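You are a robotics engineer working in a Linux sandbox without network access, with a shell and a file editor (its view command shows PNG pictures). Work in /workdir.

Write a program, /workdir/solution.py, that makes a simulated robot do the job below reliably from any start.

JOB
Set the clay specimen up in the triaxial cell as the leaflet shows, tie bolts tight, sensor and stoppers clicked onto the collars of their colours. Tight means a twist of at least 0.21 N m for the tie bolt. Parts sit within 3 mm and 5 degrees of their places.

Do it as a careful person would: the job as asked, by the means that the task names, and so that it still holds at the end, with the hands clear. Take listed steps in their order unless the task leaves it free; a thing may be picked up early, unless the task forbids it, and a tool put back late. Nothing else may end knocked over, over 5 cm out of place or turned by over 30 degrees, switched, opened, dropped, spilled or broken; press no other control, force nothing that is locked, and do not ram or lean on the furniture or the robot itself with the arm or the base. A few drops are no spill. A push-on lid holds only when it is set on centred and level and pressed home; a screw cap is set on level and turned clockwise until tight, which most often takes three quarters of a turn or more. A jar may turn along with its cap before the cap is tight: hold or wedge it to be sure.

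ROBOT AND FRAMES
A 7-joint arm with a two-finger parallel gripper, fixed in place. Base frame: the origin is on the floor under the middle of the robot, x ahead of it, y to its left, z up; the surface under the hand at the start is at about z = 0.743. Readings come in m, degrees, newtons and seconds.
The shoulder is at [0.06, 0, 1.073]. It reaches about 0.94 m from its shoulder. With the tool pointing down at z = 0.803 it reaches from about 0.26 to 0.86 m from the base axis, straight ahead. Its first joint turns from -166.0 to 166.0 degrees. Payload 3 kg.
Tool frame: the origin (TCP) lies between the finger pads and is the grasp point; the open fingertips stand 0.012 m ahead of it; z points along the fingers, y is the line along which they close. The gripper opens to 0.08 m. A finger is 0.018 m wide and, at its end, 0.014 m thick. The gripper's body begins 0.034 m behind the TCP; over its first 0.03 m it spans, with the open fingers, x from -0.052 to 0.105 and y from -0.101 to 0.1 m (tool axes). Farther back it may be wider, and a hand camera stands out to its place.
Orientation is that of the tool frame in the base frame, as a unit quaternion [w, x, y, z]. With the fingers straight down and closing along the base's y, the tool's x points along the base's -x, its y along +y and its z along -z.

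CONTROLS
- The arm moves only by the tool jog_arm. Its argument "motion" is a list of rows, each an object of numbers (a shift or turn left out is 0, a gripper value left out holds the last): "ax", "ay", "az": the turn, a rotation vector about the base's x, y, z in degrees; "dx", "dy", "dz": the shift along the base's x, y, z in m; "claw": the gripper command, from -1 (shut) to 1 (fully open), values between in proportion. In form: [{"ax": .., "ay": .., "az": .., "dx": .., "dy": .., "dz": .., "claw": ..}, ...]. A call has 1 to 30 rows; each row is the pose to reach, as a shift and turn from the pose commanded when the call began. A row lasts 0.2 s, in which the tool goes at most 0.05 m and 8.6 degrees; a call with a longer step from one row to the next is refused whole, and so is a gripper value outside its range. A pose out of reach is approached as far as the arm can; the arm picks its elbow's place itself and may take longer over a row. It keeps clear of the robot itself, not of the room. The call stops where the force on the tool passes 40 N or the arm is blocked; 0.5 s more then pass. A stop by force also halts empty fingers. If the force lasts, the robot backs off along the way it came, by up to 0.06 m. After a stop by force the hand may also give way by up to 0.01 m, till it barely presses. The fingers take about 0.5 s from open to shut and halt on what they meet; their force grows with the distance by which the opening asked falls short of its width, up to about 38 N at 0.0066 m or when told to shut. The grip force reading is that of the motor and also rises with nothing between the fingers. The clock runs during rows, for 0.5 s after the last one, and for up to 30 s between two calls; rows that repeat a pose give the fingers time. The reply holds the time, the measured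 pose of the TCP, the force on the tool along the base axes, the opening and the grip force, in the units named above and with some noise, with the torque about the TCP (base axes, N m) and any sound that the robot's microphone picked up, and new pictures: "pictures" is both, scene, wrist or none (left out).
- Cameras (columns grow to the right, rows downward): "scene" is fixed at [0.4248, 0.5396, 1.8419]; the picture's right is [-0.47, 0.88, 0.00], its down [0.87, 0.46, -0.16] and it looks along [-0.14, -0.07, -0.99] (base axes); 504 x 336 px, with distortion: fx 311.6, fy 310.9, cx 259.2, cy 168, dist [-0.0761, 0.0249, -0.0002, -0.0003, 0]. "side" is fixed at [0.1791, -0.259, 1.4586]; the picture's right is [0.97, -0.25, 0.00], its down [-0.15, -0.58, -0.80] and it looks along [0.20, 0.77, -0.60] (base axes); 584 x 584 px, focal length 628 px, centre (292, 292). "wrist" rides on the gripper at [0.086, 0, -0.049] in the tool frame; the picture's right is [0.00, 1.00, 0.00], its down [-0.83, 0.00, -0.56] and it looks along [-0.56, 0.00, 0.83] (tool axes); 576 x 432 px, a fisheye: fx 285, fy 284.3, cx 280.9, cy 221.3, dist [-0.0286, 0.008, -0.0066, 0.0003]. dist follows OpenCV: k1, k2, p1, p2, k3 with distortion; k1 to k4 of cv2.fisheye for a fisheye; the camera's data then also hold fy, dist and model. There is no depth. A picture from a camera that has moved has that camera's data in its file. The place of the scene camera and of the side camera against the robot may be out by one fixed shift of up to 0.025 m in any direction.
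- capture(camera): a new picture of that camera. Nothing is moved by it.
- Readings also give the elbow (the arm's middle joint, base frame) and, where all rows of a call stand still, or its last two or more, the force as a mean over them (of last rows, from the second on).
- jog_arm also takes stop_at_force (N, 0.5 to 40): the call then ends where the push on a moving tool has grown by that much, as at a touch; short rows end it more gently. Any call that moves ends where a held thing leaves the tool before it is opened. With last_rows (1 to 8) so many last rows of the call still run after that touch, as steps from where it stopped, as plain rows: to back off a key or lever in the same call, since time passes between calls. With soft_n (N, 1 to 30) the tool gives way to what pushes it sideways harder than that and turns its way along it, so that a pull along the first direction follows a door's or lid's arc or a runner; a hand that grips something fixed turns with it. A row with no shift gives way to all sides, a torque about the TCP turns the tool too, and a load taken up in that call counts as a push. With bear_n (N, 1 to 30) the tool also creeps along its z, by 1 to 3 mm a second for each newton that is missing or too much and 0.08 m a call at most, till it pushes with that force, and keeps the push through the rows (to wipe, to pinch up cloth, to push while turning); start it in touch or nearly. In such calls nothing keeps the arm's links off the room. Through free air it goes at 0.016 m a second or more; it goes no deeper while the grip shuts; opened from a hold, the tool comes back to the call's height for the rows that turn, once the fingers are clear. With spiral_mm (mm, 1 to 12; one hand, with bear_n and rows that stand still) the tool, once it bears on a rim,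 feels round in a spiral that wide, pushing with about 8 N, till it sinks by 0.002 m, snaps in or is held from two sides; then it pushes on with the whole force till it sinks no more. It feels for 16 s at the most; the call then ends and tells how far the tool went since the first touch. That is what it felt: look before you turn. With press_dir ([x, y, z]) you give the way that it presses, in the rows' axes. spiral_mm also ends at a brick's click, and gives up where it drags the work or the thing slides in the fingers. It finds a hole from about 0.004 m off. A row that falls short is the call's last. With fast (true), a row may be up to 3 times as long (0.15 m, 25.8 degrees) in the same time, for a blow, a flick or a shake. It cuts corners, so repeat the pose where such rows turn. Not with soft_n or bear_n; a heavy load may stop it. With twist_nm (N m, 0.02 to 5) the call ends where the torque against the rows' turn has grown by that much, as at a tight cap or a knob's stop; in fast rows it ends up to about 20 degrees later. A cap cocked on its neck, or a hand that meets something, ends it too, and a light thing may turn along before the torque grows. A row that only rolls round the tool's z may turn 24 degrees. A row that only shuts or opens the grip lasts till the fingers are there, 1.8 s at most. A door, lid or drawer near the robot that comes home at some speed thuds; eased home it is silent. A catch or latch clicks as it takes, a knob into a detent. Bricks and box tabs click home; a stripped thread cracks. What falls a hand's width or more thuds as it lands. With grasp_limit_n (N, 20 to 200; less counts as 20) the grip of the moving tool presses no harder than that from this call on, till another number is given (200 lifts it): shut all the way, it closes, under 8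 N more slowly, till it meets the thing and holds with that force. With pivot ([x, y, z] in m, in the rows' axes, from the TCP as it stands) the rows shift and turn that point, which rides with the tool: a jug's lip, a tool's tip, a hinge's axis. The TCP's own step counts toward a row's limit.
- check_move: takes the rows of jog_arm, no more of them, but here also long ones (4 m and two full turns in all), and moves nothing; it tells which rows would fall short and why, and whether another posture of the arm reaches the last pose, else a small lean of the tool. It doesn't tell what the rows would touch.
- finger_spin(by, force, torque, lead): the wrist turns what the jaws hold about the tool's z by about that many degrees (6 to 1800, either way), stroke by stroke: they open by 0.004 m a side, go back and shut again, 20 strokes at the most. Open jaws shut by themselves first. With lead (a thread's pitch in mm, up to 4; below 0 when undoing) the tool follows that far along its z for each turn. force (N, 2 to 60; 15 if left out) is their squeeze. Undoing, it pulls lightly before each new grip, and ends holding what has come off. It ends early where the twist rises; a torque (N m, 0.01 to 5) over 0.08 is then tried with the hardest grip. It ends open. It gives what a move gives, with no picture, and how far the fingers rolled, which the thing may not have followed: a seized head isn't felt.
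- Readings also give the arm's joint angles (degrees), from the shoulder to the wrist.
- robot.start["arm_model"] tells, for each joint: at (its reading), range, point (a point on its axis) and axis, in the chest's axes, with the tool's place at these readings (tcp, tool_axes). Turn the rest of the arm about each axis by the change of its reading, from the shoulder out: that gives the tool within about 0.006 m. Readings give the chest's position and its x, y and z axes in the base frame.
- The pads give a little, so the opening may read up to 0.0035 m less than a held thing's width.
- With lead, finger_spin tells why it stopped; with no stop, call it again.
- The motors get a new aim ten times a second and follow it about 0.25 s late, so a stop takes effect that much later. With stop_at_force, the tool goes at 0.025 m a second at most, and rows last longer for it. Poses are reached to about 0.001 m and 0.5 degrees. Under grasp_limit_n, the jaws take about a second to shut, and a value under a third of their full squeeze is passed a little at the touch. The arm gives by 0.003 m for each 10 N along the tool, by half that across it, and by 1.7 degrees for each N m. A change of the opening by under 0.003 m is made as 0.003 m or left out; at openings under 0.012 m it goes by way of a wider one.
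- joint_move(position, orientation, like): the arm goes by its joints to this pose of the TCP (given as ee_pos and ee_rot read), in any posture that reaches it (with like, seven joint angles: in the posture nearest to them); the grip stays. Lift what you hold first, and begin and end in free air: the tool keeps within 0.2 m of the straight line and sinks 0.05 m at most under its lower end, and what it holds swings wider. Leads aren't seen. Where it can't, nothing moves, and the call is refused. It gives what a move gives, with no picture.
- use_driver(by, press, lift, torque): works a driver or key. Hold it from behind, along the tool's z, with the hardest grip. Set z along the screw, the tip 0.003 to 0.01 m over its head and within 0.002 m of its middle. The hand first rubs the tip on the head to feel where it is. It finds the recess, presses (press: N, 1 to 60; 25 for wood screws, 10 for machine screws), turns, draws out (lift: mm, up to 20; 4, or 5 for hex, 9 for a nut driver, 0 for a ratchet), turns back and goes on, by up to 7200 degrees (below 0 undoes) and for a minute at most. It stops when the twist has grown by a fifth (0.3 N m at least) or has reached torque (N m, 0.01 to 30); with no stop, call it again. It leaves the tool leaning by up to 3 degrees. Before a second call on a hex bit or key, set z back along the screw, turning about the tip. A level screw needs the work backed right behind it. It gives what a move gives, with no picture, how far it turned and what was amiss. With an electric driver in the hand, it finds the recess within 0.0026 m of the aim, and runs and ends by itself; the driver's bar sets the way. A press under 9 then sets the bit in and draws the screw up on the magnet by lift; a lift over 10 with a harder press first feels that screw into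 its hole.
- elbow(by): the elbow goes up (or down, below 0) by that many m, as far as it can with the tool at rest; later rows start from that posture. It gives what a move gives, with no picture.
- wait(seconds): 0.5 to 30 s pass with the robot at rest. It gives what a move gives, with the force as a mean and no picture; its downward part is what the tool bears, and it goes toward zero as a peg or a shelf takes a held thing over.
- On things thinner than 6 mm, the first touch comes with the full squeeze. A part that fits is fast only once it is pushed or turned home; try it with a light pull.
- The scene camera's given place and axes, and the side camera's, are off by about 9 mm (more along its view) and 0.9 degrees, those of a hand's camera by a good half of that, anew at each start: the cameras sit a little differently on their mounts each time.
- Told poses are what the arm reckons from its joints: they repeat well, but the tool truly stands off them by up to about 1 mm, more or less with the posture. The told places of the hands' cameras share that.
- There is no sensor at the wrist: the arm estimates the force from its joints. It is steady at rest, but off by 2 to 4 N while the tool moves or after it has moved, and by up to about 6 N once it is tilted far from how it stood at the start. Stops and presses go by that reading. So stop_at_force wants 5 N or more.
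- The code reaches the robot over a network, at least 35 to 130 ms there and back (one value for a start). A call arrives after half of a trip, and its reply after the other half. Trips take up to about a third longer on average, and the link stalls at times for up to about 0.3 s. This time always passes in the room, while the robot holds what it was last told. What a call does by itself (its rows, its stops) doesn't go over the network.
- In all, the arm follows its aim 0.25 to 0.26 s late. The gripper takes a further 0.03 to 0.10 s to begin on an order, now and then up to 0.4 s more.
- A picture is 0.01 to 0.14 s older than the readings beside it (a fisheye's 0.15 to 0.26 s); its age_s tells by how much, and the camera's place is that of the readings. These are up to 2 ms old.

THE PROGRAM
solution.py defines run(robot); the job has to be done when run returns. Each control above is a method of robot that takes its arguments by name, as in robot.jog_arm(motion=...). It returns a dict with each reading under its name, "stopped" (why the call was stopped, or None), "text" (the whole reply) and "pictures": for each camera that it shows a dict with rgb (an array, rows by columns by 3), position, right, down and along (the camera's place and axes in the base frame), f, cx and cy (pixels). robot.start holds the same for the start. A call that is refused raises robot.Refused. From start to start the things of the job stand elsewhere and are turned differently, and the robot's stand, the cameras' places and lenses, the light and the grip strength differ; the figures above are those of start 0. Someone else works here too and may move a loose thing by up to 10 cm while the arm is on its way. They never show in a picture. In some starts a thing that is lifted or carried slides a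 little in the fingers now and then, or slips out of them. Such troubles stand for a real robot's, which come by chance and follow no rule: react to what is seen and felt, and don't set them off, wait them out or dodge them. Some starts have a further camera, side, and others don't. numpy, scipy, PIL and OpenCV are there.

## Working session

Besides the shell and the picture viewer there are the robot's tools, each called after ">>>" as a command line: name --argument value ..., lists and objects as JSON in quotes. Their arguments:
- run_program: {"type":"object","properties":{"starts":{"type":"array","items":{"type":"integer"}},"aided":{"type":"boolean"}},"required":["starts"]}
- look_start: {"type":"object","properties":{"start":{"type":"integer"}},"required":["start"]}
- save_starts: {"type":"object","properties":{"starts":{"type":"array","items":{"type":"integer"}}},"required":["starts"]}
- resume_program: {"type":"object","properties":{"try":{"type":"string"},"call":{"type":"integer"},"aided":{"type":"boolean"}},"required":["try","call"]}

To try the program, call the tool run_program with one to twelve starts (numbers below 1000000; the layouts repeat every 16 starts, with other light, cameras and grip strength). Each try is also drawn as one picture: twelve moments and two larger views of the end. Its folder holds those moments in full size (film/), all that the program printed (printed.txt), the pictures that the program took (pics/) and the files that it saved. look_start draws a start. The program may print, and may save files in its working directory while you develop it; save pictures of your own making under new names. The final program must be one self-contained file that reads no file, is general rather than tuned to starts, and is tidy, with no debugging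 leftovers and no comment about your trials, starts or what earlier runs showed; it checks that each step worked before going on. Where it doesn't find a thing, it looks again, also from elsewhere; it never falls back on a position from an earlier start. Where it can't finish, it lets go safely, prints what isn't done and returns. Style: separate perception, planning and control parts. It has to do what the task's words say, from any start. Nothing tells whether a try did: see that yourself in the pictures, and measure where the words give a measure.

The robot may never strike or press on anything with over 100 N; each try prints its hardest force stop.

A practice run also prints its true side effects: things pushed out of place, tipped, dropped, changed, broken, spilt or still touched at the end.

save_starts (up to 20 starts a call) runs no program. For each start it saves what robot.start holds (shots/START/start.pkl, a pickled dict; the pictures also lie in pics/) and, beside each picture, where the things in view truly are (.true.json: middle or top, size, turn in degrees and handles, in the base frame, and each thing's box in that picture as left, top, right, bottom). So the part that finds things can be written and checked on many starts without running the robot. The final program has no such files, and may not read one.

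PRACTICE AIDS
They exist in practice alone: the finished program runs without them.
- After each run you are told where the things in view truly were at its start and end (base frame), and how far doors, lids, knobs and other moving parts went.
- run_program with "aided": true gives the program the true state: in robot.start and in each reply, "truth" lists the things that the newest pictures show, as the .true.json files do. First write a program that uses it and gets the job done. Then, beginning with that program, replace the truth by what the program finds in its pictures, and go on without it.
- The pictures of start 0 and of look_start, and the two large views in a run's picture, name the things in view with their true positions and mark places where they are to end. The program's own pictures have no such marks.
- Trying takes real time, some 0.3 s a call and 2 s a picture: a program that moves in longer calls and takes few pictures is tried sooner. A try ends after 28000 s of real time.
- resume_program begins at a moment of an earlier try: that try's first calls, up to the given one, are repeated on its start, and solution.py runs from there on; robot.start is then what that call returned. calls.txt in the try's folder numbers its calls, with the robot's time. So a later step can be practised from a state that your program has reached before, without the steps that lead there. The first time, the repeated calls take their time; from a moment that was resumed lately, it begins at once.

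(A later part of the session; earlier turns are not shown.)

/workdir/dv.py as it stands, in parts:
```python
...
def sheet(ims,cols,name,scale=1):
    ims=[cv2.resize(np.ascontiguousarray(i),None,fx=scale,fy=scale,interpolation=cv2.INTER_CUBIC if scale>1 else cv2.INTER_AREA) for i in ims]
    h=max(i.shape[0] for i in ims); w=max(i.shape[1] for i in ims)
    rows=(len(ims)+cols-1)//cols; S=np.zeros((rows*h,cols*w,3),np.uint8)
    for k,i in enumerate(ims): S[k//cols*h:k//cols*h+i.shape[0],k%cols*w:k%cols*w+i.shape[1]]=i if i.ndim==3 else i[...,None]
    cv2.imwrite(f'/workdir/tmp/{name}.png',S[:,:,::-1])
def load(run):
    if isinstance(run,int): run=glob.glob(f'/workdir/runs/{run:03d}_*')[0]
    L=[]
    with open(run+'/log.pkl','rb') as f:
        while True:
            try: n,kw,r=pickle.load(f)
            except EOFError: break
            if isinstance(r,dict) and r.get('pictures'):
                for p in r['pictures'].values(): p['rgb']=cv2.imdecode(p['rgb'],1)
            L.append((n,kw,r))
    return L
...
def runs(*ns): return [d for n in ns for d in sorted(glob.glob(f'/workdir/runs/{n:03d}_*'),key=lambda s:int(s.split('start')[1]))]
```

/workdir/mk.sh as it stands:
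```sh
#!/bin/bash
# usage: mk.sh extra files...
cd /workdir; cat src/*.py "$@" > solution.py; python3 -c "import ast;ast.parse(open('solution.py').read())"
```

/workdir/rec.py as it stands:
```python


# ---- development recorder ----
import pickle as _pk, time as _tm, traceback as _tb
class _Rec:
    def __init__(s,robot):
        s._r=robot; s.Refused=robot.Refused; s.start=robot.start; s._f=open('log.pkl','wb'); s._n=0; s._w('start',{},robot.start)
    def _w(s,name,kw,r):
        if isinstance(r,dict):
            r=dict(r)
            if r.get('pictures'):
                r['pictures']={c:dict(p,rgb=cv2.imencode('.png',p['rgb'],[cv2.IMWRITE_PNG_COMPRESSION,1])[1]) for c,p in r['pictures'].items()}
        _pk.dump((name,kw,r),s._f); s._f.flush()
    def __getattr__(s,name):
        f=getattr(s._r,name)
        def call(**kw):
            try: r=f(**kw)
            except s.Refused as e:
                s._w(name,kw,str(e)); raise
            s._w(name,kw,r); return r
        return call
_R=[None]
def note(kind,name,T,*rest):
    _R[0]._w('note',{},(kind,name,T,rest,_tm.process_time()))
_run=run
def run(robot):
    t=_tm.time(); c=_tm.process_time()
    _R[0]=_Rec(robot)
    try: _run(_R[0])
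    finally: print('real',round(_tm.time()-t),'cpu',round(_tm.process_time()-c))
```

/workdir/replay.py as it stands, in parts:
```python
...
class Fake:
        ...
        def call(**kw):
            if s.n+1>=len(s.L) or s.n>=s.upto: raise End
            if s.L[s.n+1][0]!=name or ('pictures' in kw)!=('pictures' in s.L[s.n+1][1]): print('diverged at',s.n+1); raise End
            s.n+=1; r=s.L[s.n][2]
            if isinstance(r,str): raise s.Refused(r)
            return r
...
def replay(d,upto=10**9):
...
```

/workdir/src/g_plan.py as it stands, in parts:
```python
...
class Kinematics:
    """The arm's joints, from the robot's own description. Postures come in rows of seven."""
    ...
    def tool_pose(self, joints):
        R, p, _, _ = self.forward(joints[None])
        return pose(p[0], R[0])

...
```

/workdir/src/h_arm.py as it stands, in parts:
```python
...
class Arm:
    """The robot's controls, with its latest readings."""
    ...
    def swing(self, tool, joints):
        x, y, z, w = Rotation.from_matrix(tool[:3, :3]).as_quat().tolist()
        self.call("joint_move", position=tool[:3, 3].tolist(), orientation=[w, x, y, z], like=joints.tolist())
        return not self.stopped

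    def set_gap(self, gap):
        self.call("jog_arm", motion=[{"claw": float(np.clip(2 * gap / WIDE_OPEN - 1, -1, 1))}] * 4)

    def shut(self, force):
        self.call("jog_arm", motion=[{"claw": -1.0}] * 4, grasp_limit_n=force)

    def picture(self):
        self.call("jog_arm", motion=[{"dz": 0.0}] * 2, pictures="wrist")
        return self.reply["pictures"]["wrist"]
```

```bash
cd /workdir && python3 rep.py 12
```

```text
== /workdir/runs/012_start0
18 t31 c6 cal cell base  0.775
18 t31 c21 confirm lower porous disc err [ 0.2 -0.9 -1.1] tilt 0.0/0 0.929
18 t31 c21 confirm upper porous disc err [ 0.4 -0.4 -1.1] tilt 0.0/0 0.905
18 t31 c21 confirm tie bolt 1 err [-0.4 -0.7 -1.3] tilt 1.7/1 0.832
18 t31 c21 confirm tie bolt 2 err [-0.4 -0.5 -1.2] tilt 1.4/1 0.788
18 t31 c21 confirm tie bolt 3 err [-0.3  0.2 -1.2] tilt 1.4/1 0.788
24 t71 c52 cal cell base err [-0.2 -0.3 -0.4] tilt 0.0/0 yaw -0.3 0.819
24 t71 c52 base cell base err [-0.2 -0.3 -0.4] tilt 0.0/0 yaw -0.3 0.835
24 t71 c53 plan lower porous disc  [30  0  0] [ 41.  43.   0. 101.   0.  36.  11.]
27 t78 c54 confirm lower porous disc err [-0.  -0.2 -1.1] tilt 0.0/0 0.96
29 t85 c54 confirm lower porous disc err [ 0.3 -0.2 -1.1] tilt 0.0/0 0.921
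31 t88 c54 gap lower porous disc  0.0365 37.6
32 t89 c54 plan lower porous disc  [ 61.  38.   0. 106.   0.  35. -17.]
35 t94 c54 in hand lower porous disc err [ 0.3  0.6 -1.4] tilt 0.5/0 0.583 moved [-0.4 -0.2 -0. ] 0.4
37 t96 c54 in hand lower porous disc err [-0.4  0.9 -0.7] tilt 0.8/0 0.684 moved [ 0.1  0.7 -0. ] 0.7
39 t98 c54 in hand lower porous disc err [ 0.2  0.3 -1.3] tilt 1.2/1 0.683 moved [-0.2 -0.2 -0. ] 1.1
40 t101 c54 down lower porous disc  [-0.1  0.4  0.4] None [0.8, -0.7, 4.3] None
41 t102 c54 in hand lower porous disc err [-0.6  0.4 -0.9] tilt 1.1/1 0.593 moved [-0.4 -0.  -0. ] 0.8
44 t106 c54 confirm lower porous disc err [ 0.  -0.  -1.3] tilt 0.0/0 0.705
44 t106 c55 plan clay specimen  [15  0  0] [ 88.  38.   0. 106.   0.  37.  73.]
49 t115 c55 confirm clay specimen err [ 0.1  0.3 -1.2] tilt 0.0/0 0.888
51 t118 c55 confirm clay specimen err [-0.1  0.4 -1.1] tilt 0.0/0 0.899
53 t121 c55 gap clay specimen  0.0374 18.8
54 t122 c56 plan clay specimen  [ 61.  32.   0. 107.   0.  41.  81.]
59 t130 c56 in hand clay specimen err [ 0.8 -0.  -0.8] tilt 1.0/0 0.873 moved [0.  0.4 0.1] 1.0
61 t133 c56 in hand clay specimen err [ 0.5 -0.4 -1. ] tilt 0.2/0 0.84 moved [-0.  0.  0.] 0.1
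63 t135 c56 in hand clay specimen err [ 0.4  0.4 -0.8] tilt 0.3/1 0.836 moved [0. 0. 0.] 0.1
64 t137 c56 down clay specimen  [-0.   0.5  0.7] None [0.4, 0.8, 2.4] None
65 t138 c56 in hand clay specimen err [ 0.8 -0.  -0.6] tilt 0.3/0 0.869 moved [-0.1  0.   0. ] 0.1
68 t143 c56 confirm clay specimen err [-0.3  0.1 -1.1] tilt 0.0/0 0.812
68 t143 c57 plan upper porous disc  [30 10  0] [ 36.  43.  -1. 105.  -1.  22.   6.]
71 t149 c57 confirm upper porous disc err [ 0.4  0.4 -1.1] tilt 0.0/0 0.955
73 t156 c57 confirm upper porous disc err [ 0.7  0.6 -1. ] tilt 0.0/0 0.898
75 t159 c57 gap upper porous disc  0.0365 38
76 t160 c58 plan upper porous disc  [ 61.  26.   0. 116.   1.  28.  -3.]
79 t165 c58 in hand upper porous disc err [ 0.3  1.  -1. ] tilt 0.3/0 0.611 moved [-0.2  0.6  0.1] 0.4
81 t167 c58 in hand upper porous disc err [-0.2  0.7 -0.5] tilt 0.4/1 0.668 moved [-0.1  0.  -0. ] 0.2
83 t169 c58 in hand upper porous disc err [ 0.4  0.7 -0.8] tilt 0.2/1 0.676 moved [-0.1  0.1  0. ] 0.2
84 t172 c58 down upper porous disc  [-0.4  0.7  0.8] None [-1.3, 0.3, 5.8] None
85 t173 c58 in hand upper porous disc err [-0.1  1.1 -1.3] tilt 0.7/1 0.477 moved [0.2 0.  0. ] 0.4
88 t177 c58 confirm upper porous disc err [-0.7  0.4 -1. ] tilt 0.0/0 0.66
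88 t177 c58 plan top platen  [60  0  0] [94. 61.  0. 70.  0. 49. 34.]
93 t185 c59 confirm top platen err [-0.   0.3 -1.2] tilt 0.0/0 0.91
95 t189 c59 confirm top platen err [-0.1  0.3 -1.1] tilt 0.0/0 0.907
97 t192 c59 gap top platen  0.0374 37.8
98 t193 c59 plan top platen  [ 61.  28.   0. 107.   0.  44.  52.]
103 t201 c59 in hand top platen err [-0.2  0.6 -0.8] tilt 0.4/0 0.891 moved [0.2 0.7 0. ] 0.4
105 t203 c59 in hand top platen err [-0.   0.3 -0.7] tilt 0.1/1 0.875 moved [-0.  0.  0.] 0.3
107 t205 c59 in hand top platen err [-0.1  0.2 -1. ] tilt 0.0/1 0.877 moved [-0. -0.  0.] 0.1
108 t207 c59 down top platen  [ 0.1 -0.   0.5] None [-0.1, 0.2, 3.8] None
109 t208 c59 in hand top platen err [ 0.   0.6 -0.3] tilt 0.1/1 0.878 moved [0.  0.1 0. ] 0.2
112 t213 c59 confirm top platen err [ 0.9  0.7 -0.9] tilt 0.0/0 0.906
112 t213 c60 plan cell wall  [75  0  1] [82. 40.  0. 91.  0. 49.  7.]
117 t220 c60 confirm cell wall err [-0.6  0.1 -1.3] tilt 0.0/0 0.257
119 t224 c60 confirm cell wall err [-0.5  0.2 -1.3] tilt 0.0/0 0.295
121 t227 c60 gap cell wall  0.0055 38.1
122 t228 c61 plan cell wall  [ 64.  22.   0. 116.   0.  41. -51.]
127 t235 c61 in hand cell wall err [-0.9  0.6 -0.8] tilt 0.1/0 0.321 moved [-0.7 -0.2  0. ] 0.2
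129 t237 c61 in hand cell wall err [ 0.  -0.1 -0.5] tilt 0.2/0 0.319 moved [-0.1 -0.   0. ] 0.1
131 t239 c61 in hand cell wall err [-0.1  0.  -1.1] tilt 0.2/0 0.327 moved [ 0.1 -0.1  0. ] 0.1
133 t247 c61 down cell wall  [0.1 0.6 0. ] None [0.0, -0.4, 1.4] None
134 t248 c61 in hand cell wall err [-0.   0.  -1.5] tilt 0.4/0 0.273 moved [-0.   0.3 -0. ] 0.3
137 t252 c61 confirm cell wall err [-0.1 -0.2 -1.4] tilt 0.0/0 0.362
137 t252 c62 plan cell head  [90 10  0] [86. 68.  0. 57.  0. 45. -4.]
143 t262 c62 confirm cell head err [-1.  -0.5 -0.9] tilt 0.0/0 yaw -0.3 0.859
145 t266 c62 confirm cell head err [-1.  -0.5 -0.6] tilt 0.0/0 yaw -0.4 0.845
147 t268 c62 gap cell head  0.0336 37.9
148 t270 c62 plan cell head  [ 62.  21.  -1. 115.   6.  35. -22.]
153 t278 c63 in hand cell head err [-0.5 -0.6 -0.6] tilt 0.2/0 yaw -0.6 0.814 moved [-0.7  0.5 -0. ] 0.1
155 t280 c63 in hand cell head err [-0.7  0.1 -0.1] tilt 0.2/0 yaw -0.5 0.818 moved [ 0.  0. -0.] 0.0
157 t282 c63 in hand cell head err [-0.6 -0.4 -0.4] tilt 0.3/0 yaw -0.0 0.825 moved [ 0.  0. -0.] 0.0
158 t284 c63 down cell head  [-0.   0.1  0.8] None [-0.2, -0.5, 0.6] None
159 t285 c63 in hand cell head err [-0.6  0.2 -0.7] tilt 0.1/0 yaw 0.3 0.821 moved [ 0.  -0.1 -0. ] 0.2
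162 t290 c63 confirm cell head err [-0.8  0.5 -1.1] tilt 0.0/0 yaw 0.3 0.783
162 t290 c63 plan tie bolt 1  [345   0   0] [40. 41.  0. 80.  0. 59. 55.]
165 t296 c64 confirm tie bolt 1 err [-1.1  0.4 -1.3] tilt 2.3/1 0.774
167 t299 c64 confirm tie bolt 1 err [-1.3  0.3 -1.3] tilt 2.2/1 0.764
169 t302 c64 gap tie bolt 1  0.0273 37.4
170 t304 c64 plan tie bolt 1  [  60.   36.   -0.   88.   -0.   58. -154.]
174 t314 c65 in hand tie bolt 1 err [ 0.6  0.6 -1.1] tilt 0.6/1 0.617 moved [ 0.4  0.1 -0. ] 0.4
176 t316 c65 in hand tie bolt 1 err [ 0.8 -0.1 -0.7] tilt 0.3/1 0.606 moved [-0.9 -0.6  0. ] 0.4
178 t318 c65 in hand tie bolt 1 err [-0.3  0.1 -1.3] tilt 1.0/1 0.63 moved [-1.4 -1.   0.1] 0.6
180 t327 c65 down tie bolt 1  [-0.2 -0.5 14.7] stopped in row 10: the force on the tool changed by as much as was asked; the commanded pose now lies on the r [-0.9, -0.5, 2.9] None
181 t328 c65 in hand tie bolt 1 err [-0.9 -0.9 -0.7] tilt 0.3/0 0.478 moved [-0.7  0.2 -0. ] 0.3
183 t394 c65 spin tie bolt 1  [ 0.4  0.3 10.3] None
185 t455 c65 spin tie bolt 1  [ 1.1 -0.5  5.4] None
187    STOP finger_spin the twist at the wrist rose to the torque asked for
187 t484 c65 spin tie bolt 1  [ 1.1 -0.1  4.8] the twist at the wrist rose to the torque asked for
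190 t487 c65 confirm tie bolt 1 err [ 7.5  1.5 -7.4] tilt 0.6/0 0.581
190 t487 c66 plan tie bolt 2  [345   0   0] [35. 43.  0. 75.  0. 61. 50.]
193 t493 c66 confirm tie bolt 2 err [-2.5 -0.3 -1.3] tilt 3.1/1 0.791
195 t497 c66 confirm tie bolt 2 err [-0.9 -0.1 -1.3] tilt 2.2/1 0.779
197 t500 c66 gap tie bolt 2  0.0273 37.8
198 t502 c66 plan tie bolt 2  [ 70.  23.  -3. 109.  -1.  46.  94.]
203 t509 c67 in hand tie bolt 2 err [-0.8  0.1 -1.3] tilt 0.1/1 0.622 moved [-0.3  0.5 -0. ] 0.1
205 t511 c67 in hand tie bolt 2 err [-0.9  0.6 -1.2] tilt 0.2/1 0.637 moved [-0.5  0.2 -0. ] 0.2
207 t513 c67 in hand tie bolt 2 err [-0.5  0.5 -0.6] tilt 0.1/1 0.653 moved [0.1 0.  0. ] 0.0
209 t522 c67 down tie bolt 2  [ 0.7  0.7 18.9] stopped in row 10: the force on the tool changed by as much as was asked; the commanded pose now lies on the r [2.8, -0.4, 2.6] None
210 t523 c67 in hand tie bolt 2 err [-1.7  1.  -0.6] tilt 0.6/2 0.475 moved [-0.6  1.4 -0. ] 0.6
212 t584 c67 spin tie bolt 2  [ 0.1  0.8 15.9] None
214 t646 c67 spin tie bolt 2  [ 0.9  0.6 12.4] None
216    STOP finger_spin the twist at the wrist rose to the torque asked for
216 t717 c67 spin tie bolt 2  [0.5 1.  8.9] the twist at the wrist rose to the torque asked for
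219 t720 c67 confirm tie bolt 2 err [-7.1  3.6 -8.4] tilt 0.6/0 0.617
219 t720 c68 plan tie bolt 3  [30  0  0] [31. 48.  0. 68.  0. 65.  1.]
226 t729 c68 confirm tie bolt 3 err [-1.  -0.2 -1.3] tilt 2.3/1 0.798
228 t732 c68 confirm tie bolt 3 err [-1.  -0.1 -1.3] tilt 2.3/1 0.782
230 t735 c68 gap tie bolt 3  0.027 37.7
231 t737 c68 plan tie bolt 3  [ 56.  17.   1. 119.   2.  43. -38.]
235 t744 c68 in hand tie bolt 3 err [-0.3 -1.4 -0.7] tilt 0.6/1 0.612 moved [-0.4 -1.6 -0.1] 0.7
237 t746 c69 in hand tie bolt 3 err [-0.4 -1.  -1.3] tilt 0.3/2 0.601 moved [-0.2  0.8  0. ] 0.3
239 t748 c69 in hand tie bolt 3 err [-0.4 -1.8 -1.6] tilt 0.9/1 0.615 moved [ 0.1 -1.6 -0.1] 0.6
241 t757 c69 down tie bolt 3  [-0.3  0.6 14.6] stopped in row 10: the force on the tool changed by as much as was asked; the commanded pose now lies on the r [-0.3, -1.7, 2.9] None
242 t758 c69 in hand tie bolt 3 err [-0.6  0.4 -1.2] tilt 0.7/0 0.553 moved [ 0.1 -1.1 -0.1] 0.6
244 t822 c69 spin tie bolt 3  [-0.1  0.5 10. ] None
246 t883 c69 spin tie bolt 3  [-0.1  0.3  6.8] None
248    STOP finger_spin the twist at the wrist rose to the torque asked for
248 t924 c69 spin tie bolt 3  [-0.1  0.3  6.3] the twist at the wrist rose to the torque asked for
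251 t928 c69 confirm tie bolt 3 err [-3.3  5.6 -7.4] tilt 0.7/0 0.763
251 t928 c70 plan loading piston  [30  0  0] [ 33.   6.   0. 158.   0.  16.   3.]
255 t934 c70 confirm loading piston err [ 0.4  0.3 -0.7] tilt 0.0/0 0.747
257 t938 c70 confirm loading piston err [ 0.3  0.4 -0.6] tilt 0.0/0 0.785
259 t941 c70 gap loading piston  0.0235 37.9
260 t942 c70 plan loading piston  [ 61.  21.   0. 104.   0.  55. -54.]
265 t950 c70 in hand loading piston err [-0.7  0.  -0.6] tilt 0.2/0 0.813 moved [-0.2 -0.   0. ] 0.2
267 t953 c70 in hand loading piston err [-0.5 -0.4 -1.1] tilt 0.3/0 0.77 moved [ 0.1 -0.2  0. ] 0.1
269 t954 c70 in hand loading piston err [-0.6 -0.2 -1.3] tilt 0.3/0 0.772 moved [0.1 0.  0. ] 0.0
270 t956 c70 down loading piston  [-0.8  0.5 43.5] stopped in row 5: the force on the tool changed by as much as was asked; the commanded pose now lies on the ro [0.4, 2.6, 0.0] None
271 t957 c71 in hand loading piston err [-0.3 -0.6 -0.5] tilt 0.3/0 0.808 moved [-0.1 -0.4  0. ] 0.3
273 t960 c71 confirm loading piston err [ -4.7  -4.4 -44.3] tilt 0.0/0 0.0136
273 t960 c71 plan steel ball  [60  0  0] [ 29.  49.   0.  90.   0.  42. -31.]
277 t966 c71 confirm steel ball err [-2.2 -0.3 -0.7] tilt 0.0/0 0.637
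279 t969 c71 confirm steel ball err [-0.6 -0.5 -0.7] tilt 0.0/0 0.643
281 t972 c71 gap steel ball  0.0145 37.9
282 t973 c71 plan steel ball  [  61.   20.   -0.  103.   -0.   57. -152.]
286 t980 c72 in hand steel ball err [-0.4  0.  -0.2] tilt 0.5/0 0.527 moved [-0.2 -0.4 -0. ] 0.1
288 t982 c72 in hand steel ball err [-0.6  0.1 -0.8] tilt 0.4/7 0.396 moved [ 0.1 -0.  -0. ] 0.1
290 t984 c72 in hand steel ball err [ 0.1 -0.2 -0.5] tilt 0.2/6 0.475 moved [ 0.2 -0.1 -0. ] 0.1
291 t986 c72 down steel ball  [ 1.  -0.3 -0. ] None [1.8, 1.2, 2.9] None
292 t987 c72 in hand steel ball err [ 0.3 -0.3 -0.6] tilt 0.2/6 0.526 moved [ 0.  -0.1 -0. ] 0.0
295 t991 c72 confirm steel ball err [-120.7  -18.9  235.6] tilt 0.0/118 0.113
295 t991 c73 plan blue stopper  [161. -48.   0.] [ 84.  33.  -0. 128. -63.  55. -23.]
301 t1001 c73 confirm blue stopper err [ 0.3  0.1 -1.3] tilt 90.0/90 0.658
303 t1004 c73 confirm blue stopper err [ 0.3 -0.1 -1.2] tilt 90.0/90 0.696
305 t1007 c73 gap blue stopper  0.0209 38.2
306 t1008 c73 plan blue stopper  [134.  53. -57. 135. -16.  -7.  88.]
311    REFUSED joint_move it found no way there; nothing moved
```

```bash
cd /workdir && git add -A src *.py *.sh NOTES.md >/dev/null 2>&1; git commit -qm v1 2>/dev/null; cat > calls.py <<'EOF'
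import sys
from dv import *
a=sys.argv[1].split(':'); d=[d for d in runs(int(a[0])) if len(a)==1 or d.endswith('start'+a[1])][0]
L=[l for l in load(d) if l[0]!='note']
skip=('chest','elbow','time_s','joints allow','ee_rot')
for s in sys.argv[2:]:
    s=[int(x) for x in s.split('-')]
    for n in range(s[0],min(s[-1]+1,len(L))):
        k,kw,r=L[n]; kw=dict(kw)
        if 'motion' in kw: kw['motion']=(len(kw['motion']),{a:round(b,4) for a,b in kw['motion'][-1].items() if abs(b)>(0.2 if a[0]=='a' else 1e-4)})
        for x in ('like','position'):
            if x in kw: kw[x]=np.round(kw[x],0 if x=='like' else 3).tolist()
        kw.pop('orientation',None)
        print(n,k,kw,'->',r if isinstance(r,str) else '; '.join(l for l in r['text'].split('\n') if not l.startswith(skip))[:520])
EOF
python3 calls.py 12 183 185 187 212 214 216 270 307-311
```

```text
183 finger_spin {'by': 1800, 'force': 20, 'torque': 0.3, 'lead': 1.25} -> ee_pos: [0.4136, 0.6014, 0.9381]; ft_force: [0.3, -1.8, 1.9]; mean force: [0.24, -1.78, 1.81]; wrist_torque: [0.27, -0.01, -0.06]; finger_gap: 0.0432; gripper_force: 0.1; joint angles: [65.3, 35.1, -7.0, 87.6, 3.9, 59.4, 113.7]; fingers rolled: 1170.0; strokes: 7
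185 finger_spin {'by': 1800, 'force': 20, 'torque': 0.3, 'lead': 1.25} -> ee_pos: [0.4143, 0.6006, 0.9332]; ft_force: [0.5, 0.5, 0.8]; mean force: [0.51, 0.24, 0.81]; wrist_torque: [0.02, 0.07, -0.05]; finger_gap: 0.0423; gripper_force: 0.1; joint angles: [60.0, 34.8, -0.4, 88.7, -0.4, 57.8, 106.6]; fingers rolled: 890.0; strokes: 6
187 finger_spin {'by': 1800, 'force': 20, 'torque': 0.3, 'lead': 1.25} -> ee_pos: [0.4143, 0.601, 0.9326]; ft_force: [-0.8, 0.0, 0.1]; mean force: [-0.7, 0.0, -0.02]; wrist_torque: [0.04, -0.11, -0.08]; finger_gap: 0.042; gripper_force: 0.2; joint angles: [52.7, 35.1, 8.5, 88.8, -6.0, 57.6, 60.7]; fingers rolled: 141.0; strokes: 3; stopped: the twist at the wrist rose to the torque asked for
212 finger_spin {'by': 1800, 'force': 20, 'torque': 0.3, 'lead': 1.25} -> ee_pos: [0.3074, 0.5831, 0.9433]; ft_force: [-0.3, -1.1, 1.8]; mean force: [-0.32, -0.91, 1.68]; wrist_torque: [0.2, -0.11, 0.05]; finger_gap: 0.0423; gripper_force: 0.1; joint angles: [60.4, 22.7, 7.6, 107.4, -6.2, 50.1, 107.6]; fingers rolled: 910.0; strokes: 6
214 finger_spin {'by': 1800, 'force': 20, 'torque': 0.3, 'lead': 1.25} -> ee_pos: [0.3082, 0.5829, 0.9398]; ft_force: [-2.8, 0.8, 1.2]; mean force: [-2.55, 1.02, 1.32]; wrist_torque: [-0.02, -0.36, -0.13]; finger_gap: 0.0432; gripper_force: 0.1; joint angles: [57.7, 23.5, 10.4, 106.8, -7.5, 50.8, 98.7]; fingers rolled: 890.0; strokes: 6
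216 finger_spin {'by': 1800, 'force': 20, 'torque': 0.3, 'lead': 1.25} -> ee_pos: [0.3078, 0.5833, 0.9363]; ft_force: [-1.4, 0.8, 2.2]; mean force: [-1.27, 0.65, 2.09]; wrist_torque: [0.03, -0.17, 0.02]; finger_gap: 0.042; gripper_force: 0.0; joint angles: [35.9, 28.1, 34.9, 106.0, -21.8, 53.1, -49.1]; fingers rolled: 648.0; strokes: 7; stopped: the twist at the wrist rose to the torque asked for
270 jog_arm {'motion': (14, {'dx': -0.0003, 'dy': -0.0006, 'dz': -0.0551, 'ay': 0.253}), 'stop_at_force': 8} -> ee_pos: [0.3651, 0.5623, 1.0194]; ft_force: [0.4, 2.6, 0.0]; wrist_torque: [0.11, -0.15, 0.06]; finger_gap: 0.0235; gripper_force: 37.8; joint angles: [60.1, 18.3, 1.6, 101.7, -0.8, 59.9, -52.9]; stopped in row 5: the force on the tool changed by as much as was asked; the commanded pose now lies on the row's line, as far along as the tool got
307 jog_arm {'motion': (2, {'dz': 0.02})} -> ee_pos: [0.2169, 0.4453, 0.7939]; ft_force: [-1.6, 0.8, -0.1]; wrist_torque: [0.29, 0.02, -0.15]; finger_gap: 0.0209; gripper_force: 38.0; joint angles: [80.1, 27.8, 3.6, 129.6, -62.0, 57.4, -25.9]
308 joint_move {'position': [0.217, 0.445, 0.943], 'like': [79.0, 7.0, 7.0, 134.0, -52.0, 67.0, -41.0]} -> ee_pos: [0.2169, 0.4452, 0.9423]; ft_force: [0.1, -0.4, 1.0]; wrist_torque: [0.38, 0.18, -0.18]; finger_gap: 0.0209; gripper_force: 37.8; joint angles: [78.1, 7.2, 7.5, 133.7, -52.4, 66.8, -41.3]
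309 joint_move {'position': [0.204, 0.447, 0.857], 'like': [102.0, 16.0, -21.0, 136.0, -42.0, 47.0, -1.0]} -> ee_pos: [0.204, 0.4477, 0.8575]; ft_force: [0.9, 0.2, 2.1]; wrist_torque: [0.37, 0.29, -0.03]; finger_gap: 0.0209; gripper_force: 37.9; joint angles: [99.3, 15.7, -17.7, 135.5, -43.0, 47.7, -0.7]
310 joint_move {'position': [0.226, 0.472, 0.846], 'like': [126.0, 25.0, -49.0, 138.0, -32.0, 27.0, 39.0]} -> ee_pos: [0.2263, 0.4722, 0.8458]; ft_force: [-0.9, 0.9, 0.9]; wrist_torque: [0.24, -0.05, -0.12]; finger_gap: 0.0209; gripper_force: 38.0; joint angles: [127.5, 25.3, -49.9, 138.0, -30.5, 26.3, 38.2]
311 joint_move {'position': [0.25, 0.532, 0.943], 'like': [150.0, 34.0, -76.0, 140.0, -22.0, 7.0, 80.0]} -> it found no way there; nothing moved
```

```bash
cd /workdir && cat > pics.py <<'EOF'
import sys
from dv import *
a=sys.argv[1].split(':'); d=[d for d in runs(int(a[0])) if len(a)==1 or d.endswith('start'+a[1])][0]
L=[l for l in load(d) if l[0]!='note']; ims=[]
for n in map(int,sys.argv[2:]):
    while not (isinstance(L[n][2],dict) and L[n][2].get('pictures')): n-=1
    im=np.ascontiguousarray(list(L[n][2]['pictures'].values())[-1]['rgb'][::-1,::-1]); cv2.putText(im,str(n),(10,30),0,0.8,(255,255,0),2); ims.append(im)
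sheet(ims,3 if len(ims)!=4 else 2,'a')
EOF
python3 pics.py 12 178 181 190 251 271 273 288 301 303
```

```text
(no output)
```

View /workdir/tmp/a.png

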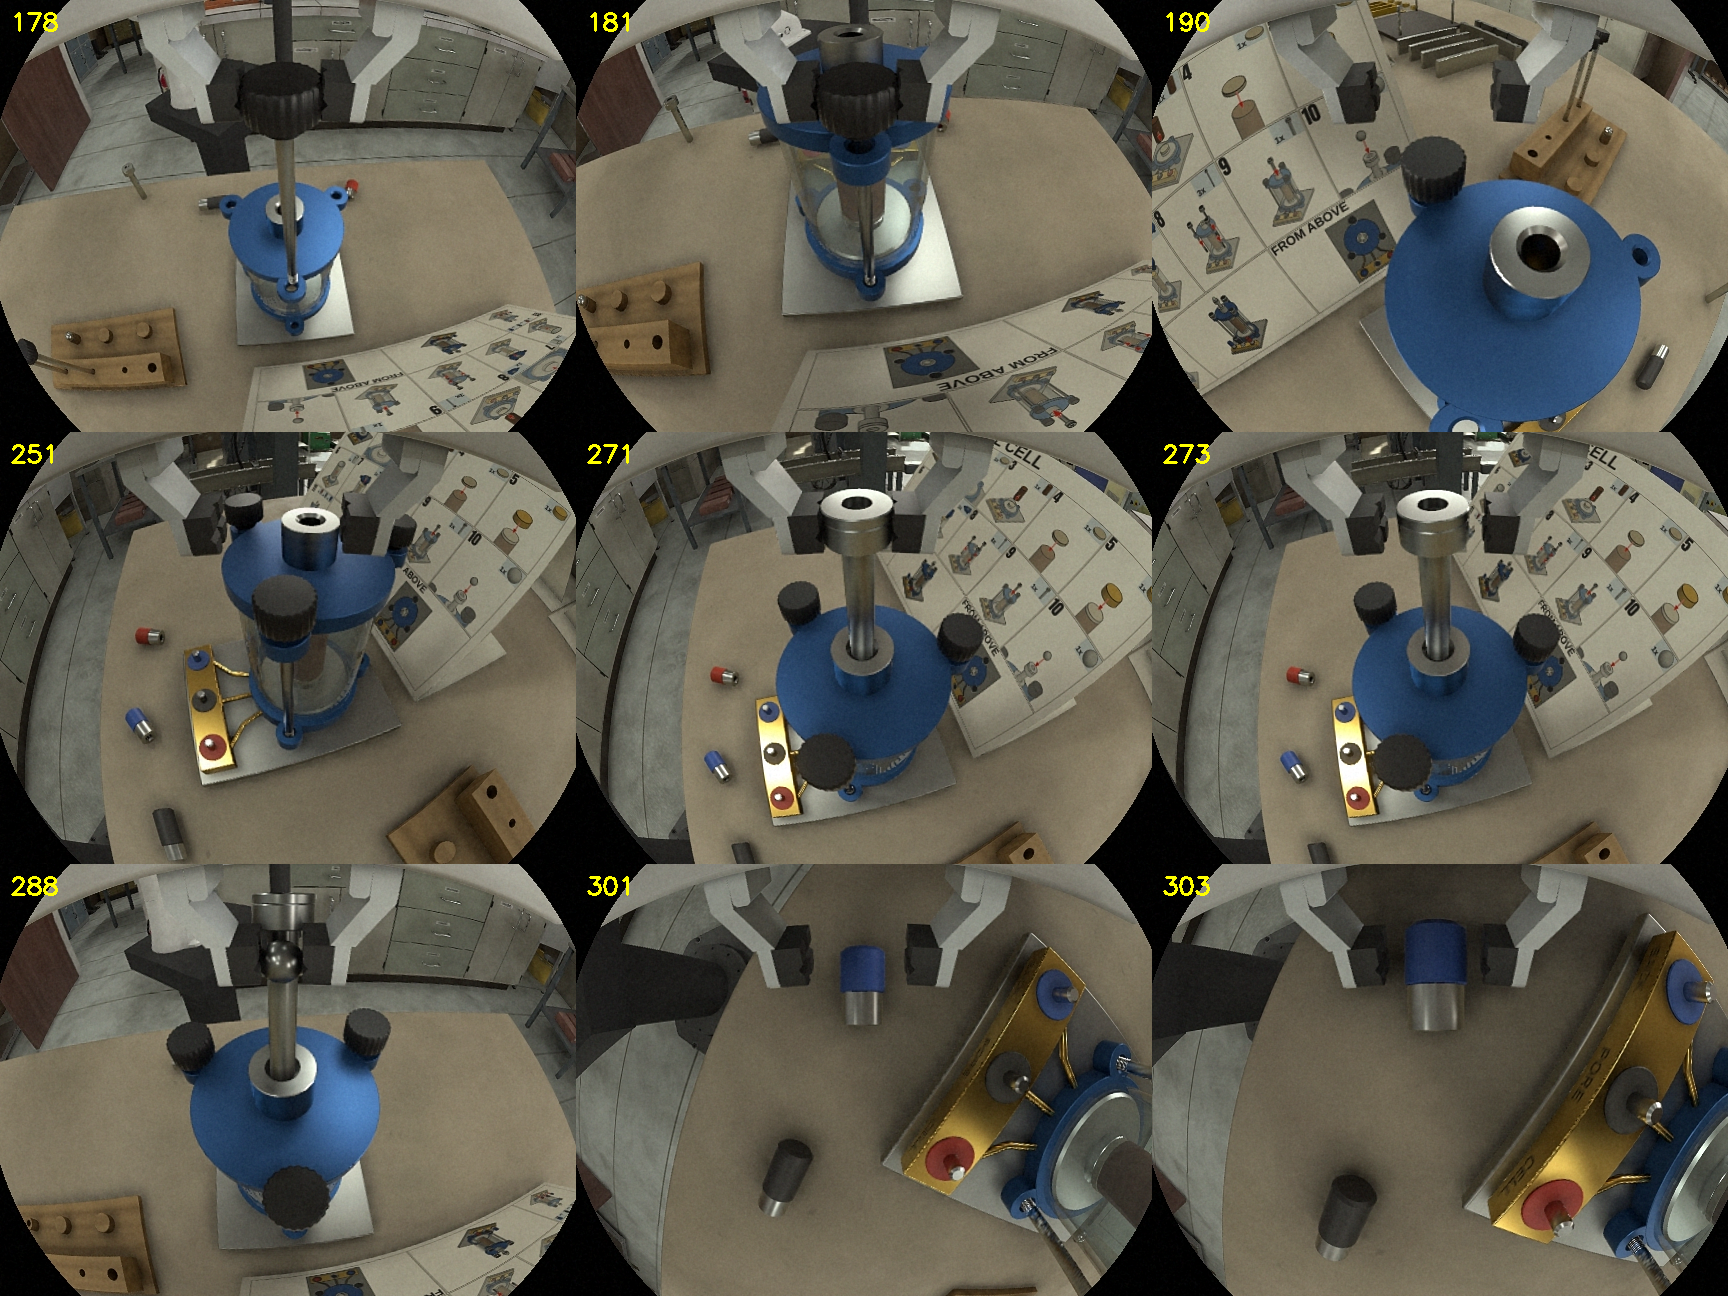

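```bash
cd /workdir && ls runs/012_start0/film tmp | head -40; python3 - <<'EOF'
from dv import *
L=[l for l in load('runs/012_start0') if l[0]!='note']
ims=[]
im=L[190][2]['pictures']['wrist']['rgb'][::-1,::-1]
ims.append(cv2.resize(im[130:360,20:200],None,fx=4,fy=4,interpolation=cv2.INTER_CUBIC))
for n in (249,):
    im=L[n][2]['pictures']['wrist']['rgb'][::-1,::-1]
    ims.append(cv2.resize(np.clip(im[20:250,190:390]*1.8,0,255).astype(np.uint8),None,fx=4,fy=4,interpolation=cv2.INTER_CUBIC))
sheet(ims,2,'a')
for n in (181,184,186,188,210,213,215,217,242,245,247,249):
    print(n,[(x['foot_top_z'],x['yaw'],x['tilt']) for x in L[n][2]['truth'] if x['name']=='tie bolt' and x['centre'][0]<0.5])
print([x for x in L[249][2]['truth'] if x['name'] in('tie bolt','cell head','cell wall','top platen')])
EOF
```

```text
runs/012_start0/film:
00_0s.png
01_25s.png
02_77s.png
03_104s.png
04_135s.png
05_175s.png
06_217s.png
07_274s.png
08_395s.png
09_585s.png
10_823s.png
11_1015s.png

tmp:
a.png
all_scene.png
b.png
c.png
l1.png
l2.png
l3.png
181 [([0.769, 0.945], -80.0, 0)]
184 [([0.765, 0.941], -179.0, 0)]
186 [([0.762, 0.938], 9.0, 0)]
188 [([0.761, 0.937], -168.0, 0)]
210 [([0.761, 0.937], -167.0, 0), ([0.773, 0.95], 40.0, 2)]
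213 [([0.761, 0.937], -167.0, 0), ([0.767, 0.943], -146.0, 0)]
215 [([0.761, 0.938], -164.0, 0), ([0.764, 0.94], 52.0, 0)]
217 [([0.761, 0.938], -162.0, 0), ([0.762, 0.938], 86.0, 0)]
242 [([0.761, 0.938], -162.0, 0), ([0.762, 0.938], 86.0, 0), ([0.769, 0.945], 117.0, 0)]
245 [([0.761, 0.938], -161.0, 0), ([0.762, 0.938], 88.0, 0), ([0.765, 0.941], 143.0, 0)]
247 [([0.761, 0.938], -160.0, 0), ([0.762, 0.938], 89.0, 0), ([0.762, 0.938], -38.0, 0)]
249 [([0.761, 0.938], -160.0, 0), ([0.762, 0.938], 89.0, 0), ([0.761, 0.937], 117.0, 0)]
[{'name': 'top platen', 'centre': [0.366, 0.561, 0.884], 'size': [0.038, 0.038, 0.016], 'yaw': 56.0, 'tilt': 0, 'foot_top_z': [0.876, 0.892]}, {'name': 'cell wall', 'centre': [0.367, 0.562, 0.839], 'size': [0.1, 0.1, 0.13], 'yaw': 10.0, 'tilt': 0, 'foot_top_z': [0.774, 0.904]}, {'name': 'cell head', 'centre': [0.374, 0.567, 0.921], 'size': [0.132, 0.13, 0.042], 'yaw': -51.0, 'tilt': 0, 'foot_top_z': [0.9, 0.942]}, {'name': 'tie bolt', 'centre': [0.414, 0.601, 0.85], 'size': [0.028, 0.028, 0.176], 'yaw': -160.0, 'tilt': 0, 'foot_top_z': [0.761, 0.938]}, {'name': 'tie bolt', 'centre': [0.308, 0.583, 0.85], 'size': [0.028, 0.028, 0.176], 'yaw': 89.0, 'tilt': 0, 'foot_top_z': [0.762, 0.938]}, {'name': 'tie bolt', 'centre': [0.377, 0.5, 0.849], 'size': [0.028, 0.028, 0.176], 'yaw': 117.0, 'tilt': 0, 'foot_top_z': [0.761, 0.937]}]
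```

View /workdir/tmp/a.png

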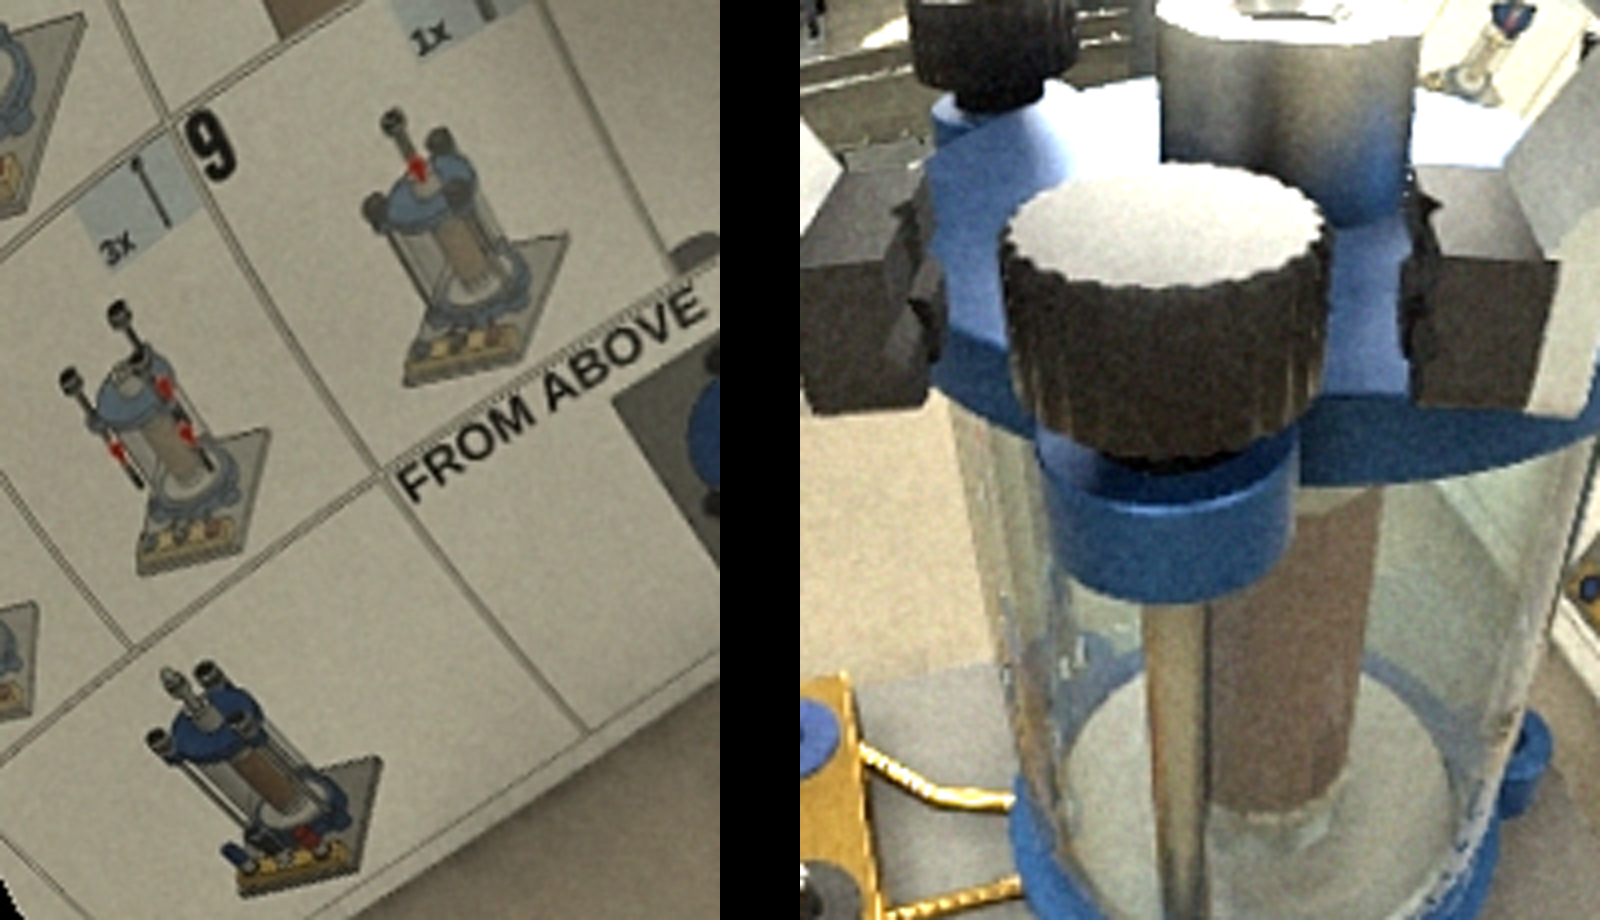

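```bash
cd /workdir
sed -n 247,251p runs/012_start0/calls.txt | cut -c1-150; cat > exp4.py <<'EOF'
def run(robot):
    a=Arm(robot)
    def st(tag):
        a.picture(); r=a.reply
        print(tag,r['wrist_torque'][2],r['joint angles'][6],[(x['yaw']) for x in r['truth'] if x['name'] in('tie bolt','cell base')],r.get('sound'))
    st('open'); a.shut(200); st('shut')
    for i in range(16):
        a.call('jog_arm',motion=[{'az':-3},{'az':-6}]); print([l for l in a.reply['text'].split('\n') if 'sound' in l or 'stop' in l or 'hear' in l],end=' '); st(i)
    a.set_gap(0.042); st('open')
    for i in range(8):
        a.call('wait',seconds=30); a.call('wait',seconds=30); st('wait')
EOF
./mk.sh exp4.py rec.py
```

```text
247 884.3 s jog_arm
248 924.8 s finger_spin
249 925.9 s jog_arm
250 927.4 s jog_arm
251 928.4 s jog_arm
```

>>> resume_program --try "012_start0" --call 249 --aided true

```text
start 0: the program ran to its end; ended at 1464 s after 61 calls; force stops 0; side effects: none; picture: runs/013_start0/film.png
truly, at the start (base frame, m): porous disc middle [0.556, 0.432, 0.768], turned 51.0 degrees; clay specimen middle [0.083, 0.642, 0.781], turned 117.0 degrees; porous disc middle [0.614, 0.384, 0.768], turned 51.0 degrees; top platen middle [0.005, 0.747, 0.751], turned 106.0 degrees; cell wall middle [0.208, 0.68, 0.808], turned -30.0 degrees; cell head middle [0.118, 0.816, 0.764], turned -39.0 degrees; loading piston middle [0.384, 0.214, 0.787], turned 72.0 degrees; steel ball middle [0.669, 0.34, 0.775], turned 51.0 degrees; tie bolt middle [0.617, 0.466, 0.841], turned 51.0 degrees; tie bolt middle [0.664, 0.428, 0.841], turned 51.0 degrees; tie bolt middle [0.71, 0.39, 0.841], turned 51.0 degrees; blue stopper middle [0.226, 0.442, 0.754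], turned -19.0 degrees; pressure sensor middle [0.316, 0.36, 0.754], turned -45.0 degrees; red stopper middle [0.157, 0.548, 0.754], turned 16.0 degrees; cell base middle [0.35, 0.548, 0.766], turned -50.0 degrees
truly, at the end (base frame, m): porous disc middle [0.367, 0.561, 0.791], turned 100.0 degrees; clay specimen middle [0.366, 0.561, 0.832], turned 81.0 degrees; porous disc middle [0.366, 0.561, 0.873], turned 85.0 degrees; top platen middle [0.366, 0.561, 0.884], turned 56.0 degrees; cell wall middle [0.366, 0.562, 0.839], turned 10.0 degrees; cell head middle [0.374, 0.567, 0.921], turned -51.0 degrees; loading piston middle [0.384, 0.214, 0.787], turned 72.0 degrees; steel ball middle [0.669, 0.34, 0.775], turned 51.0 degrees; tie bolt middle [0.414, 0.601, 0.85], turned -160.0 degrees; tie bolt middle [0.308, 0.583, 0.85], turned 89.0 degrees; tie bolt middle [0.377, 0.5, 0.849], turned 93.0 degrees; blue stopper middle [0.226, 0.442, 0.754], turned -19.0 degrees; pressure sensor middle [0.316, 0.36, 0.754], turned -45.0 degrees; red stopper middle [0.157, 0.548, 0.754], turned 16.0 degrees; cell base middle [0.35, 0.547, 0.766], turned -50.0 degrees; leaflet middle [0.422, 0.809, 0.875], turned -48.0 degrees
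open -0.09 -47.4 [-160.0, 89.0, 117.0, -50.0] None
shut -0.13 -47.4 [-160.0, 89.0, 117.0, -50.0] None
[] 0 -0.13 -41.7 [-160.0, 89.0, 115.0, -50.0] None
[] 1 0.09 -36.0 [-160.0, 89.0, 111.0, -50.0] None
[] 2 -0.07 -29.8 [-160.0, 89.0, 106.0, -50.0] None
[] 3 0.18 -24.1 [-160.0, 89.0, 102.0, -50.0] None
[] 4 0.32 -18.2 [-160.0, 89.0, 98.0, -50.0] None
[] 5 0.22 -12.2 [-160.0, 89.0, 96.0, -50.0] None
[] 6 -0.12 -5.8 [-160.0, 89.0, 96.0, -50.0] None
[] 7 -0.03 0.4 [-160.0, 89.0, 95.0, -50.0] None
[] 8 0.35 6.2 [-160.0, 89.0, 95.0, -50.0] None
[] 9 -0.05 12.2 [-160.0, 89.0, 95.0, -50.0] None
[] 10 0.18 18.7 [-160.0, 89.0, 94.0, -50.0] None
[] 11 0.21 24.8 [-160.0, 89.0, 94.0, -50.0] None
[] 12 0.42 30.7 [-160.0, 89.0, 94.0, -50.0] None
[] 13 0.13 36.7 [-160.0, 89.0, 93.0, -50.0] None
[] 14 0.27 43.2 [-160.0, 89.0, 93.0, -50.0] None
[] 15 -0.1 49.2 [-160.0, 89.0, 93.0, -50.0] None
open -0.04 49.2 [-160.0, 89.0, 93.0, -50.0] None
wait -0.01 49.2 [-160.0, 89.0, 93.0, -50.0] None
wait 0.0 49.2 [-160.0, 89.0, 93.0, -50.0] None
wait -0.01 49.2 [-160.0, 89.0, 93.0, -50.0] None
wait 0.0 49.2 [-160.0, 89.0, 93.0, -50.0] None
wait 0.01 49.2 [-160.0, 89.0, 93.0, -50.0] None
wait -0.03 49.2 [-160.0, 89.0, 93.0, -50.0] None
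wait -0.07 49.2 [-160.0, 89.0, 93.0, -50.0] None
wait -0.08 49.2 [-160.0, 89.0, 93.0, -50.0] None
real 265 cpu 1
```

```bash
cd /workdir
cat > exp4.py <<'EOF'
def run(robot):
    a=Arm(robot); K=Kinematics(robot.start)
    def go(q):
        q=np.array(q,float); T=K.tool_pose(q)
        if T[2,3]<1.0 and q[0]>-100: print('low',end=' ')
        try: a.swing(T,q); print(q,T[:3,3].round(2),'ok',a.reply['joint angles'])
        except Failure as e: print(q,T[:3,3].round(2),'NO')
    go([0,-12,0,126,0,66,78]); go([-60,-12,0,126,0,66,78]); go([-110,-12,0,126,0,66,78])
    o=-195
    for q in ([126,25,-49,138,-32,27,39],[150,34,-76,140,-22,7,80],[150,34,-76,140,-22,27,80],[150,34,-76,140,-22,15,80],[150,34,-76,140,-22,7,80],[134,53,-57,135,-16,20,88],[134,53,-57,135,-16,-7,88],[90,30,0,140,0,20,0],[90,30,0,140,0,5,0],[90,30,0,140,0,-10,0],[90,30,0,140,0,-25,0],[90,30,0,140,0,30,0],[90,30,0,140,60,30,-60],[90,30,0,140,110,30,-110],[90,30,0,140,155,30,-155]):
        go([q[0]+o]+q[1:])
EOF
./mk.sh exp4.py rec.py
```

```text
(no output)
```

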